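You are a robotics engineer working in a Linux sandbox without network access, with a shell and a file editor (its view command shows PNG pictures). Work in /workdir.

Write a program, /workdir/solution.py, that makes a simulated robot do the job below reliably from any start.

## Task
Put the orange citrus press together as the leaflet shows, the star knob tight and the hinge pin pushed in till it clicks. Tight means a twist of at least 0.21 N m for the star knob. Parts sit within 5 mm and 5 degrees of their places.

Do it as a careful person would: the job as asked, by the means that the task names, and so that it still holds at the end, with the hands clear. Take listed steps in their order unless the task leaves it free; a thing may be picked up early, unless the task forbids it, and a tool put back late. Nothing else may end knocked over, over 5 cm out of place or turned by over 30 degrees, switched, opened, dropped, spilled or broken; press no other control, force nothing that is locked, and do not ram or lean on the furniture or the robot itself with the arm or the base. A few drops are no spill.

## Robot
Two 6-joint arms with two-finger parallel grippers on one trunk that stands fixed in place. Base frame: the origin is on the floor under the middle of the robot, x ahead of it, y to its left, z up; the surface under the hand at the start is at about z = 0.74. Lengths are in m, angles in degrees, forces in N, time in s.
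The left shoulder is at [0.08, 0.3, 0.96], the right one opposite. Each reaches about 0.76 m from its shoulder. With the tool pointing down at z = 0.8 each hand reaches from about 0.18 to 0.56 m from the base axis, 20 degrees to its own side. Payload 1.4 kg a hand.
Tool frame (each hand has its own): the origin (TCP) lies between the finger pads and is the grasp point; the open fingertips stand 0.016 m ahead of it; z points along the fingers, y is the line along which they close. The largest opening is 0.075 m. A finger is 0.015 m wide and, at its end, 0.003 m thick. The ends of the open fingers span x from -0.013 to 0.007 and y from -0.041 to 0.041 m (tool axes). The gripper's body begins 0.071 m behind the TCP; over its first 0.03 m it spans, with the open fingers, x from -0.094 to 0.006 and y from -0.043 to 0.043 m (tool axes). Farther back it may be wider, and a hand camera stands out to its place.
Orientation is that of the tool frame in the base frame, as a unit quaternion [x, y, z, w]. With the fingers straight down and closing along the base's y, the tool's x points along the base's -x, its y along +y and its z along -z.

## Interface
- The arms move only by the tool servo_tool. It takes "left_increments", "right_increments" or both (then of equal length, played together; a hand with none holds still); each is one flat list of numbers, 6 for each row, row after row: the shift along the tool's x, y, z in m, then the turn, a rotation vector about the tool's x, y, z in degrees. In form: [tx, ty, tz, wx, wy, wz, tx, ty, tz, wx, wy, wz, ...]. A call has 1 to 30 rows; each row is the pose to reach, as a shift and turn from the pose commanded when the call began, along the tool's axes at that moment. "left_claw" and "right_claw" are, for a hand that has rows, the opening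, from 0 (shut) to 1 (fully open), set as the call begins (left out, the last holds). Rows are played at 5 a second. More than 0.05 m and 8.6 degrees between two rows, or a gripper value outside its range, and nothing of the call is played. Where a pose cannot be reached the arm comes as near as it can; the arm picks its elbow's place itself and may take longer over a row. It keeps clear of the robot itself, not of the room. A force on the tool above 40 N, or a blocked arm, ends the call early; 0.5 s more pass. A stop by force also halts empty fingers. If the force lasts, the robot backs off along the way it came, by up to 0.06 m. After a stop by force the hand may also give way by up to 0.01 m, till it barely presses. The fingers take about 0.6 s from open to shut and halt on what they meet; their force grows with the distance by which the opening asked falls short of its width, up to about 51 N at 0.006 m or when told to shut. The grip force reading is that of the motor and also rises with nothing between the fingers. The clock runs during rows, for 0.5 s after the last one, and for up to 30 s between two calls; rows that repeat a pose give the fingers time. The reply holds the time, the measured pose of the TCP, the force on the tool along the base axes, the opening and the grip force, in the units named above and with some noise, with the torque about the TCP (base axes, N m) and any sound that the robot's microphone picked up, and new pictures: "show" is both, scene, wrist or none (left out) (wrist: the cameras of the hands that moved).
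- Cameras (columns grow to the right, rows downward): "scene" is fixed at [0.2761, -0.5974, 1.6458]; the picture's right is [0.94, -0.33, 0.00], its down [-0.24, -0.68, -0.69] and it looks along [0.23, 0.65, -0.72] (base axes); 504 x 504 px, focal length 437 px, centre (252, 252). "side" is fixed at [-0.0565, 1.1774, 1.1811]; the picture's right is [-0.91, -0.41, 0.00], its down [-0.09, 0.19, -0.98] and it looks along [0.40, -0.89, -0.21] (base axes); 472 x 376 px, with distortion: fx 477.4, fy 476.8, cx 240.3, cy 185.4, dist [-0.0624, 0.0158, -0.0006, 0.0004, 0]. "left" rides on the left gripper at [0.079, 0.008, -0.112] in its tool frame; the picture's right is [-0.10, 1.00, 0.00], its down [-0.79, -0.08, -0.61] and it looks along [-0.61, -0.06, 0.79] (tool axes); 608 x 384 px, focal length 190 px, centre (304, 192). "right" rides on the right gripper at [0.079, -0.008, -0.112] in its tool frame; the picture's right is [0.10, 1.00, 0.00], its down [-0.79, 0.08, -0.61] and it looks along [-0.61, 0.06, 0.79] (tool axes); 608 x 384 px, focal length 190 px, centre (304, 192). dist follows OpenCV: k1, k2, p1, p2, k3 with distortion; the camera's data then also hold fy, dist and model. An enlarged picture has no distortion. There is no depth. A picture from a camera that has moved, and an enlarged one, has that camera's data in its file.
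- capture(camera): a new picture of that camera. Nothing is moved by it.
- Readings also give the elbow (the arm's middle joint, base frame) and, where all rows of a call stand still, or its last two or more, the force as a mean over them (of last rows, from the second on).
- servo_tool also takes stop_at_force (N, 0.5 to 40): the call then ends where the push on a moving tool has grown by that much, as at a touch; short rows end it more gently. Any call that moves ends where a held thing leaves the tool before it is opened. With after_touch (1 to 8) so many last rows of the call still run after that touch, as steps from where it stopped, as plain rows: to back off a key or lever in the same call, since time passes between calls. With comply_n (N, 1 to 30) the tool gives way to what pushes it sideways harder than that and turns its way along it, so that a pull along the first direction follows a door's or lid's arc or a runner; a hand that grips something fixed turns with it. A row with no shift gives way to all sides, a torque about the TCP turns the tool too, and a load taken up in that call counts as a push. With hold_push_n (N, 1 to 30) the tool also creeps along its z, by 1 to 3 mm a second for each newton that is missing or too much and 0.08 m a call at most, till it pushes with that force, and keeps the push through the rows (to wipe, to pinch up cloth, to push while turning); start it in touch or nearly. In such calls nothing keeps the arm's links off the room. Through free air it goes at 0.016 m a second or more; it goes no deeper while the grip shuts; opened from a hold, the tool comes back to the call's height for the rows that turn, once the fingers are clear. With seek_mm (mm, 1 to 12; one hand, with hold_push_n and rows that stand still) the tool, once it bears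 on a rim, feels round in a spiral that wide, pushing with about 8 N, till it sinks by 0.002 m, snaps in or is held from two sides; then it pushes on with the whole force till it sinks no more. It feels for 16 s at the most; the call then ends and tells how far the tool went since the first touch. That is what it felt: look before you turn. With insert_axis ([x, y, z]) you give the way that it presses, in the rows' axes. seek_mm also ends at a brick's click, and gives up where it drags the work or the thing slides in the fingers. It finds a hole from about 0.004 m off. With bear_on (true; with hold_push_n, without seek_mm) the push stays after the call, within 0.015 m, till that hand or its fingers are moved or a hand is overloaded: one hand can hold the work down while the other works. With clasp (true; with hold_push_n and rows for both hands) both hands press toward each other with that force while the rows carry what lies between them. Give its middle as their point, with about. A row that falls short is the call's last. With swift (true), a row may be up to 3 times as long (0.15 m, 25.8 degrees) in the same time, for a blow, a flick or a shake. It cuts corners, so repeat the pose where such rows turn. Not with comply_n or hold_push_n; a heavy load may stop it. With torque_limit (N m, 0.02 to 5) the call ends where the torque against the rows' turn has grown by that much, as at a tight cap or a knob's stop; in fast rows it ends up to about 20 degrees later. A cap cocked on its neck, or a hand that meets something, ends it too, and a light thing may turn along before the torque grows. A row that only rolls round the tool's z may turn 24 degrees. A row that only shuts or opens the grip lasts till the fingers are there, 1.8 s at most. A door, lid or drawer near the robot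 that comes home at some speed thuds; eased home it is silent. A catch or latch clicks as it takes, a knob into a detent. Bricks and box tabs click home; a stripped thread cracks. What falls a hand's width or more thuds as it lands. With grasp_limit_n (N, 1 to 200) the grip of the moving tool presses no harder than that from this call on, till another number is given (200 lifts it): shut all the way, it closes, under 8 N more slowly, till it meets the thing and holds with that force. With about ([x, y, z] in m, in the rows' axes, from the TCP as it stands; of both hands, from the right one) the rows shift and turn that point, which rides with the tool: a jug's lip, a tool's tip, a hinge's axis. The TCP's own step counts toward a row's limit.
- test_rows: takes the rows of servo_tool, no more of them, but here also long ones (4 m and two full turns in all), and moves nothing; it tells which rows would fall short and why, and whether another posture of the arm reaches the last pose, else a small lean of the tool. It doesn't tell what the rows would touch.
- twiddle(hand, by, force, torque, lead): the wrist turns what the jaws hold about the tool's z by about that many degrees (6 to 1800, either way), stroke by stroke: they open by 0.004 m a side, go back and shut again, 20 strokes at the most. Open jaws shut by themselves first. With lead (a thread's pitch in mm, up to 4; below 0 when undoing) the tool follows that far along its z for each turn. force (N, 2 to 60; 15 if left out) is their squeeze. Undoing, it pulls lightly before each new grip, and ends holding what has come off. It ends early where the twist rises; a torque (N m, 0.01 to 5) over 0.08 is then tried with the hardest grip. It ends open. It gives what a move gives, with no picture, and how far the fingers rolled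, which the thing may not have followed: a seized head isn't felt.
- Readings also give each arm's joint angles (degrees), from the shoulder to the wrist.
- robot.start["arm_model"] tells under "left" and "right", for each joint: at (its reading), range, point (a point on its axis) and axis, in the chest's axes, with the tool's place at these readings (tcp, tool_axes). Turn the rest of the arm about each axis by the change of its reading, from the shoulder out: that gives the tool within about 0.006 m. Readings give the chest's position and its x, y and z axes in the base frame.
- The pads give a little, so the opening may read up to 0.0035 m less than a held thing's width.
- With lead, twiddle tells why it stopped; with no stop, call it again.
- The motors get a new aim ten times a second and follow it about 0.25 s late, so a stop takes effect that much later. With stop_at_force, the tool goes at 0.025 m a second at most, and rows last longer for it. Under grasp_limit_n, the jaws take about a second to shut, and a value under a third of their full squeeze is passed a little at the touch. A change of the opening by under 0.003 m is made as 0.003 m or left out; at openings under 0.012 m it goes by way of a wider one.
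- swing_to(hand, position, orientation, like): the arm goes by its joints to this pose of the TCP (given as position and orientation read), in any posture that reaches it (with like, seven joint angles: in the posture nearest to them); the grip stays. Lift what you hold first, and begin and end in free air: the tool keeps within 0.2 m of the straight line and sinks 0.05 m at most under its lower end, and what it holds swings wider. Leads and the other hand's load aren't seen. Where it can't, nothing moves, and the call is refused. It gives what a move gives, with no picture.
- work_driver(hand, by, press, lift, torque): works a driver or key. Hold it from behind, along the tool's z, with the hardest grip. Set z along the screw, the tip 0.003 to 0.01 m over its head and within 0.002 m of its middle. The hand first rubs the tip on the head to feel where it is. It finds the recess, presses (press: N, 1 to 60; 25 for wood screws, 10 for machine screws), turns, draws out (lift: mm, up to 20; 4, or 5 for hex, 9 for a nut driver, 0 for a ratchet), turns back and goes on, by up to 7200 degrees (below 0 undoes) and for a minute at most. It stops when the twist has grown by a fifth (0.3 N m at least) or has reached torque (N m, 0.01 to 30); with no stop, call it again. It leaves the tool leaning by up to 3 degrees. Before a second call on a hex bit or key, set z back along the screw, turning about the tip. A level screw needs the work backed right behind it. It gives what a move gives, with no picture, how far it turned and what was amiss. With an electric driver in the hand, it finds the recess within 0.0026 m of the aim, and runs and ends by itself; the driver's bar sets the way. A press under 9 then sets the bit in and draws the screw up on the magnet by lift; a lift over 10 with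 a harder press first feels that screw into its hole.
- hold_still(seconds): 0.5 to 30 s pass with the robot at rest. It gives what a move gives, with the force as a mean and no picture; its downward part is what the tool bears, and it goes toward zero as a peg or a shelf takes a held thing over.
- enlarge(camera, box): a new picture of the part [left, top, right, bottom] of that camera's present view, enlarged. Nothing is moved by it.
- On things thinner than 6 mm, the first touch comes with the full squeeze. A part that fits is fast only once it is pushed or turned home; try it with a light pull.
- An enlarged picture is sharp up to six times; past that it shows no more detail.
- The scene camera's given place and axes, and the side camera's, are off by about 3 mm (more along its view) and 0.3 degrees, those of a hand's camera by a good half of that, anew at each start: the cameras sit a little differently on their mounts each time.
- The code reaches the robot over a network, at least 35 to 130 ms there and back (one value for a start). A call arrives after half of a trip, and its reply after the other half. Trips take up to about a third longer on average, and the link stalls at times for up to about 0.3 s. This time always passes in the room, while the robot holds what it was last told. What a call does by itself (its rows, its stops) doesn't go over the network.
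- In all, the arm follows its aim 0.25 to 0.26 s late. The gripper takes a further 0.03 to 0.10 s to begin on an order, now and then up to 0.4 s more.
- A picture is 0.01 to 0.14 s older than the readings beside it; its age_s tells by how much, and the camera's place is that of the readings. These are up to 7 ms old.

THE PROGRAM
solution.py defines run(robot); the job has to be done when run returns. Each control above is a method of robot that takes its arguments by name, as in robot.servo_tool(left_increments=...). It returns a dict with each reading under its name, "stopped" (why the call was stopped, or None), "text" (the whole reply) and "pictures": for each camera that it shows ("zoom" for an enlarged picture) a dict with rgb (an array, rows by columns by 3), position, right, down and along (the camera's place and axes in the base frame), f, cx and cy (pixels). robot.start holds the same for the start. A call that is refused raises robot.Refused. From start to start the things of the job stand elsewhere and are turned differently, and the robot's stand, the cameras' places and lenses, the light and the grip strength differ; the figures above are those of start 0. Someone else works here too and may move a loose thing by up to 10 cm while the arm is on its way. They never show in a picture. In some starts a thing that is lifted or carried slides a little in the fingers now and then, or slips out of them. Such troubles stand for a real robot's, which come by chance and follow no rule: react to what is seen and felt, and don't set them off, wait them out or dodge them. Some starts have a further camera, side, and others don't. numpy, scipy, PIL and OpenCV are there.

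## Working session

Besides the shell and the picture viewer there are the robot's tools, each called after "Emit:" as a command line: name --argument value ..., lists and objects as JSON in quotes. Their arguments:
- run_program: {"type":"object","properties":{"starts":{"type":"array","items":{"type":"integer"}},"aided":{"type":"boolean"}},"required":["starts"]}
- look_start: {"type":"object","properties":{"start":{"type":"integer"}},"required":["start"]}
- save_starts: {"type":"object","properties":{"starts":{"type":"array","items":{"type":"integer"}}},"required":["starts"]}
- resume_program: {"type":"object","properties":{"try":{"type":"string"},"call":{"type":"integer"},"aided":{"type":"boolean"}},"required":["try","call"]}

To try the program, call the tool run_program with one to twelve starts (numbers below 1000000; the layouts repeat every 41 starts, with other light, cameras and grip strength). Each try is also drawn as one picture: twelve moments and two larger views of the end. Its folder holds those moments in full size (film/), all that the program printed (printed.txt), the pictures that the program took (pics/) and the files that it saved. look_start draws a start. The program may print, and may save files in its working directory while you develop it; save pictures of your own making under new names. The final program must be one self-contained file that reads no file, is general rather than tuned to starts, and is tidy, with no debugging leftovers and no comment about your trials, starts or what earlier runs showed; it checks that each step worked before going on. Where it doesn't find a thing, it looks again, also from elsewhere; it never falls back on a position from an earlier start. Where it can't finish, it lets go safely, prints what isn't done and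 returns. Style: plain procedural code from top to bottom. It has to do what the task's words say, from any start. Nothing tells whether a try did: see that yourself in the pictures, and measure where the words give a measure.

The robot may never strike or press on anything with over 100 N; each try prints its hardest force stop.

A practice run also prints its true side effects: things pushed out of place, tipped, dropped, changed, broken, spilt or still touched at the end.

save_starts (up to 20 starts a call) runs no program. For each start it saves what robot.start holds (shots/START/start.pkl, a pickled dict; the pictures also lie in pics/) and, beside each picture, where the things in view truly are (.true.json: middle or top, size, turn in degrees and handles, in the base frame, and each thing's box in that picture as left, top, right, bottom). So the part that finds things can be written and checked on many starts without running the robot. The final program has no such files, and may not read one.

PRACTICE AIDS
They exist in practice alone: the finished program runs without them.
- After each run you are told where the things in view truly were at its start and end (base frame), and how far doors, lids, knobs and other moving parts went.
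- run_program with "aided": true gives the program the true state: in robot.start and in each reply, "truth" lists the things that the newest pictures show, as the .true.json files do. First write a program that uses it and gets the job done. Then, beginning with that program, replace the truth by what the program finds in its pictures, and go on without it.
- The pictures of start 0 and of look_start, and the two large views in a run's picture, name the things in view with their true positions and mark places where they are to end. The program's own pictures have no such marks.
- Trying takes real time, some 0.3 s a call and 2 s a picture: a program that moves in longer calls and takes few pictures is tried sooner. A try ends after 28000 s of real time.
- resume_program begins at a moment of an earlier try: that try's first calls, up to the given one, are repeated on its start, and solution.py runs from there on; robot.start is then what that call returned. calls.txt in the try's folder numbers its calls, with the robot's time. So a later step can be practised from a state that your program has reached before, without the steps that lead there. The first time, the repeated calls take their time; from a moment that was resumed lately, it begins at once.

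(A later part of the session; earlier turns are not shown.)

View /tmp/m.png

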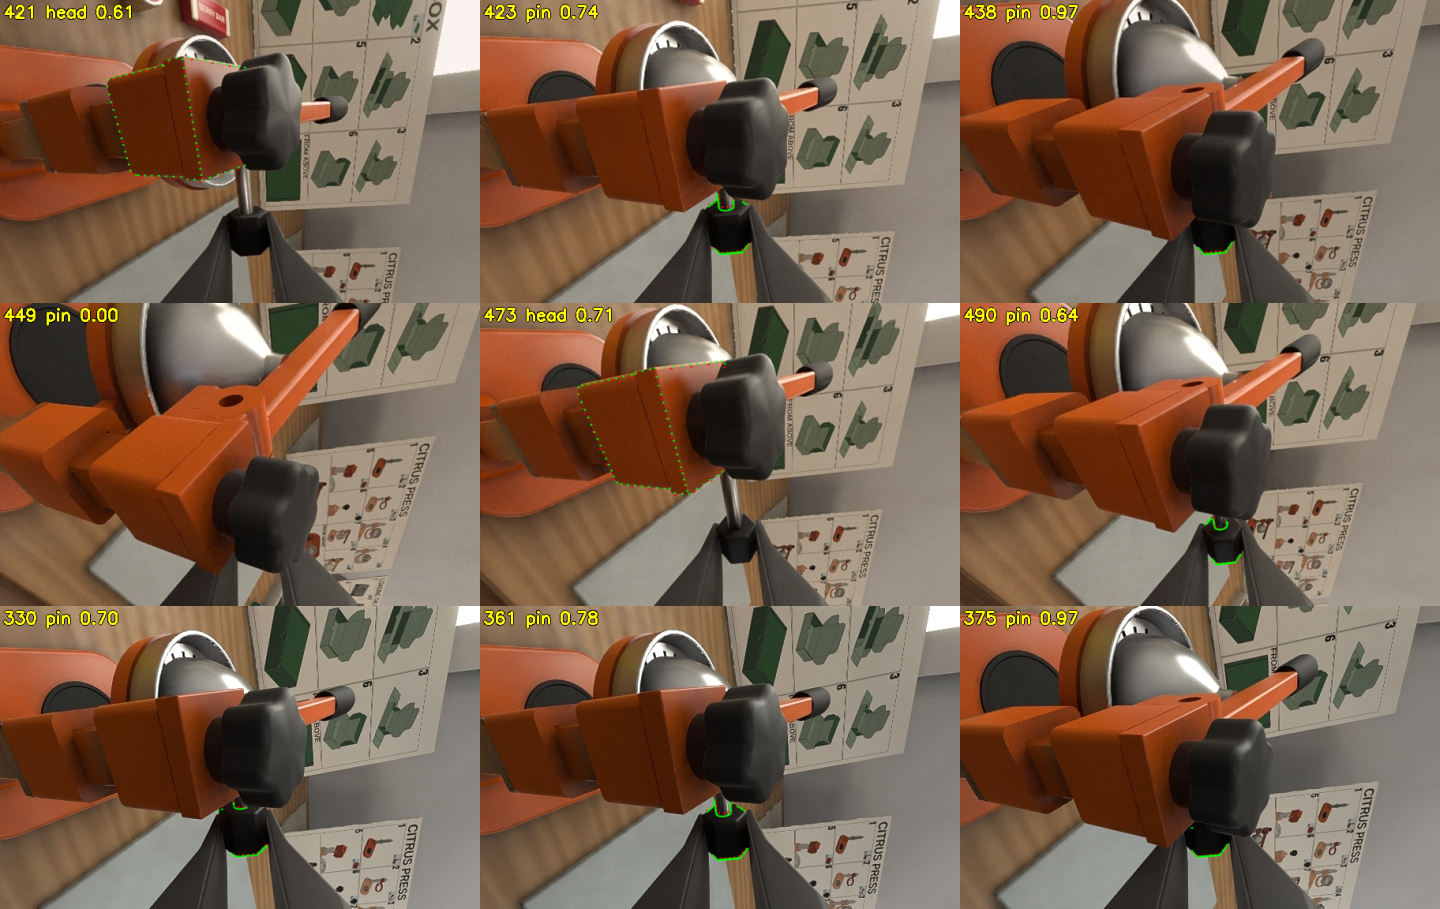

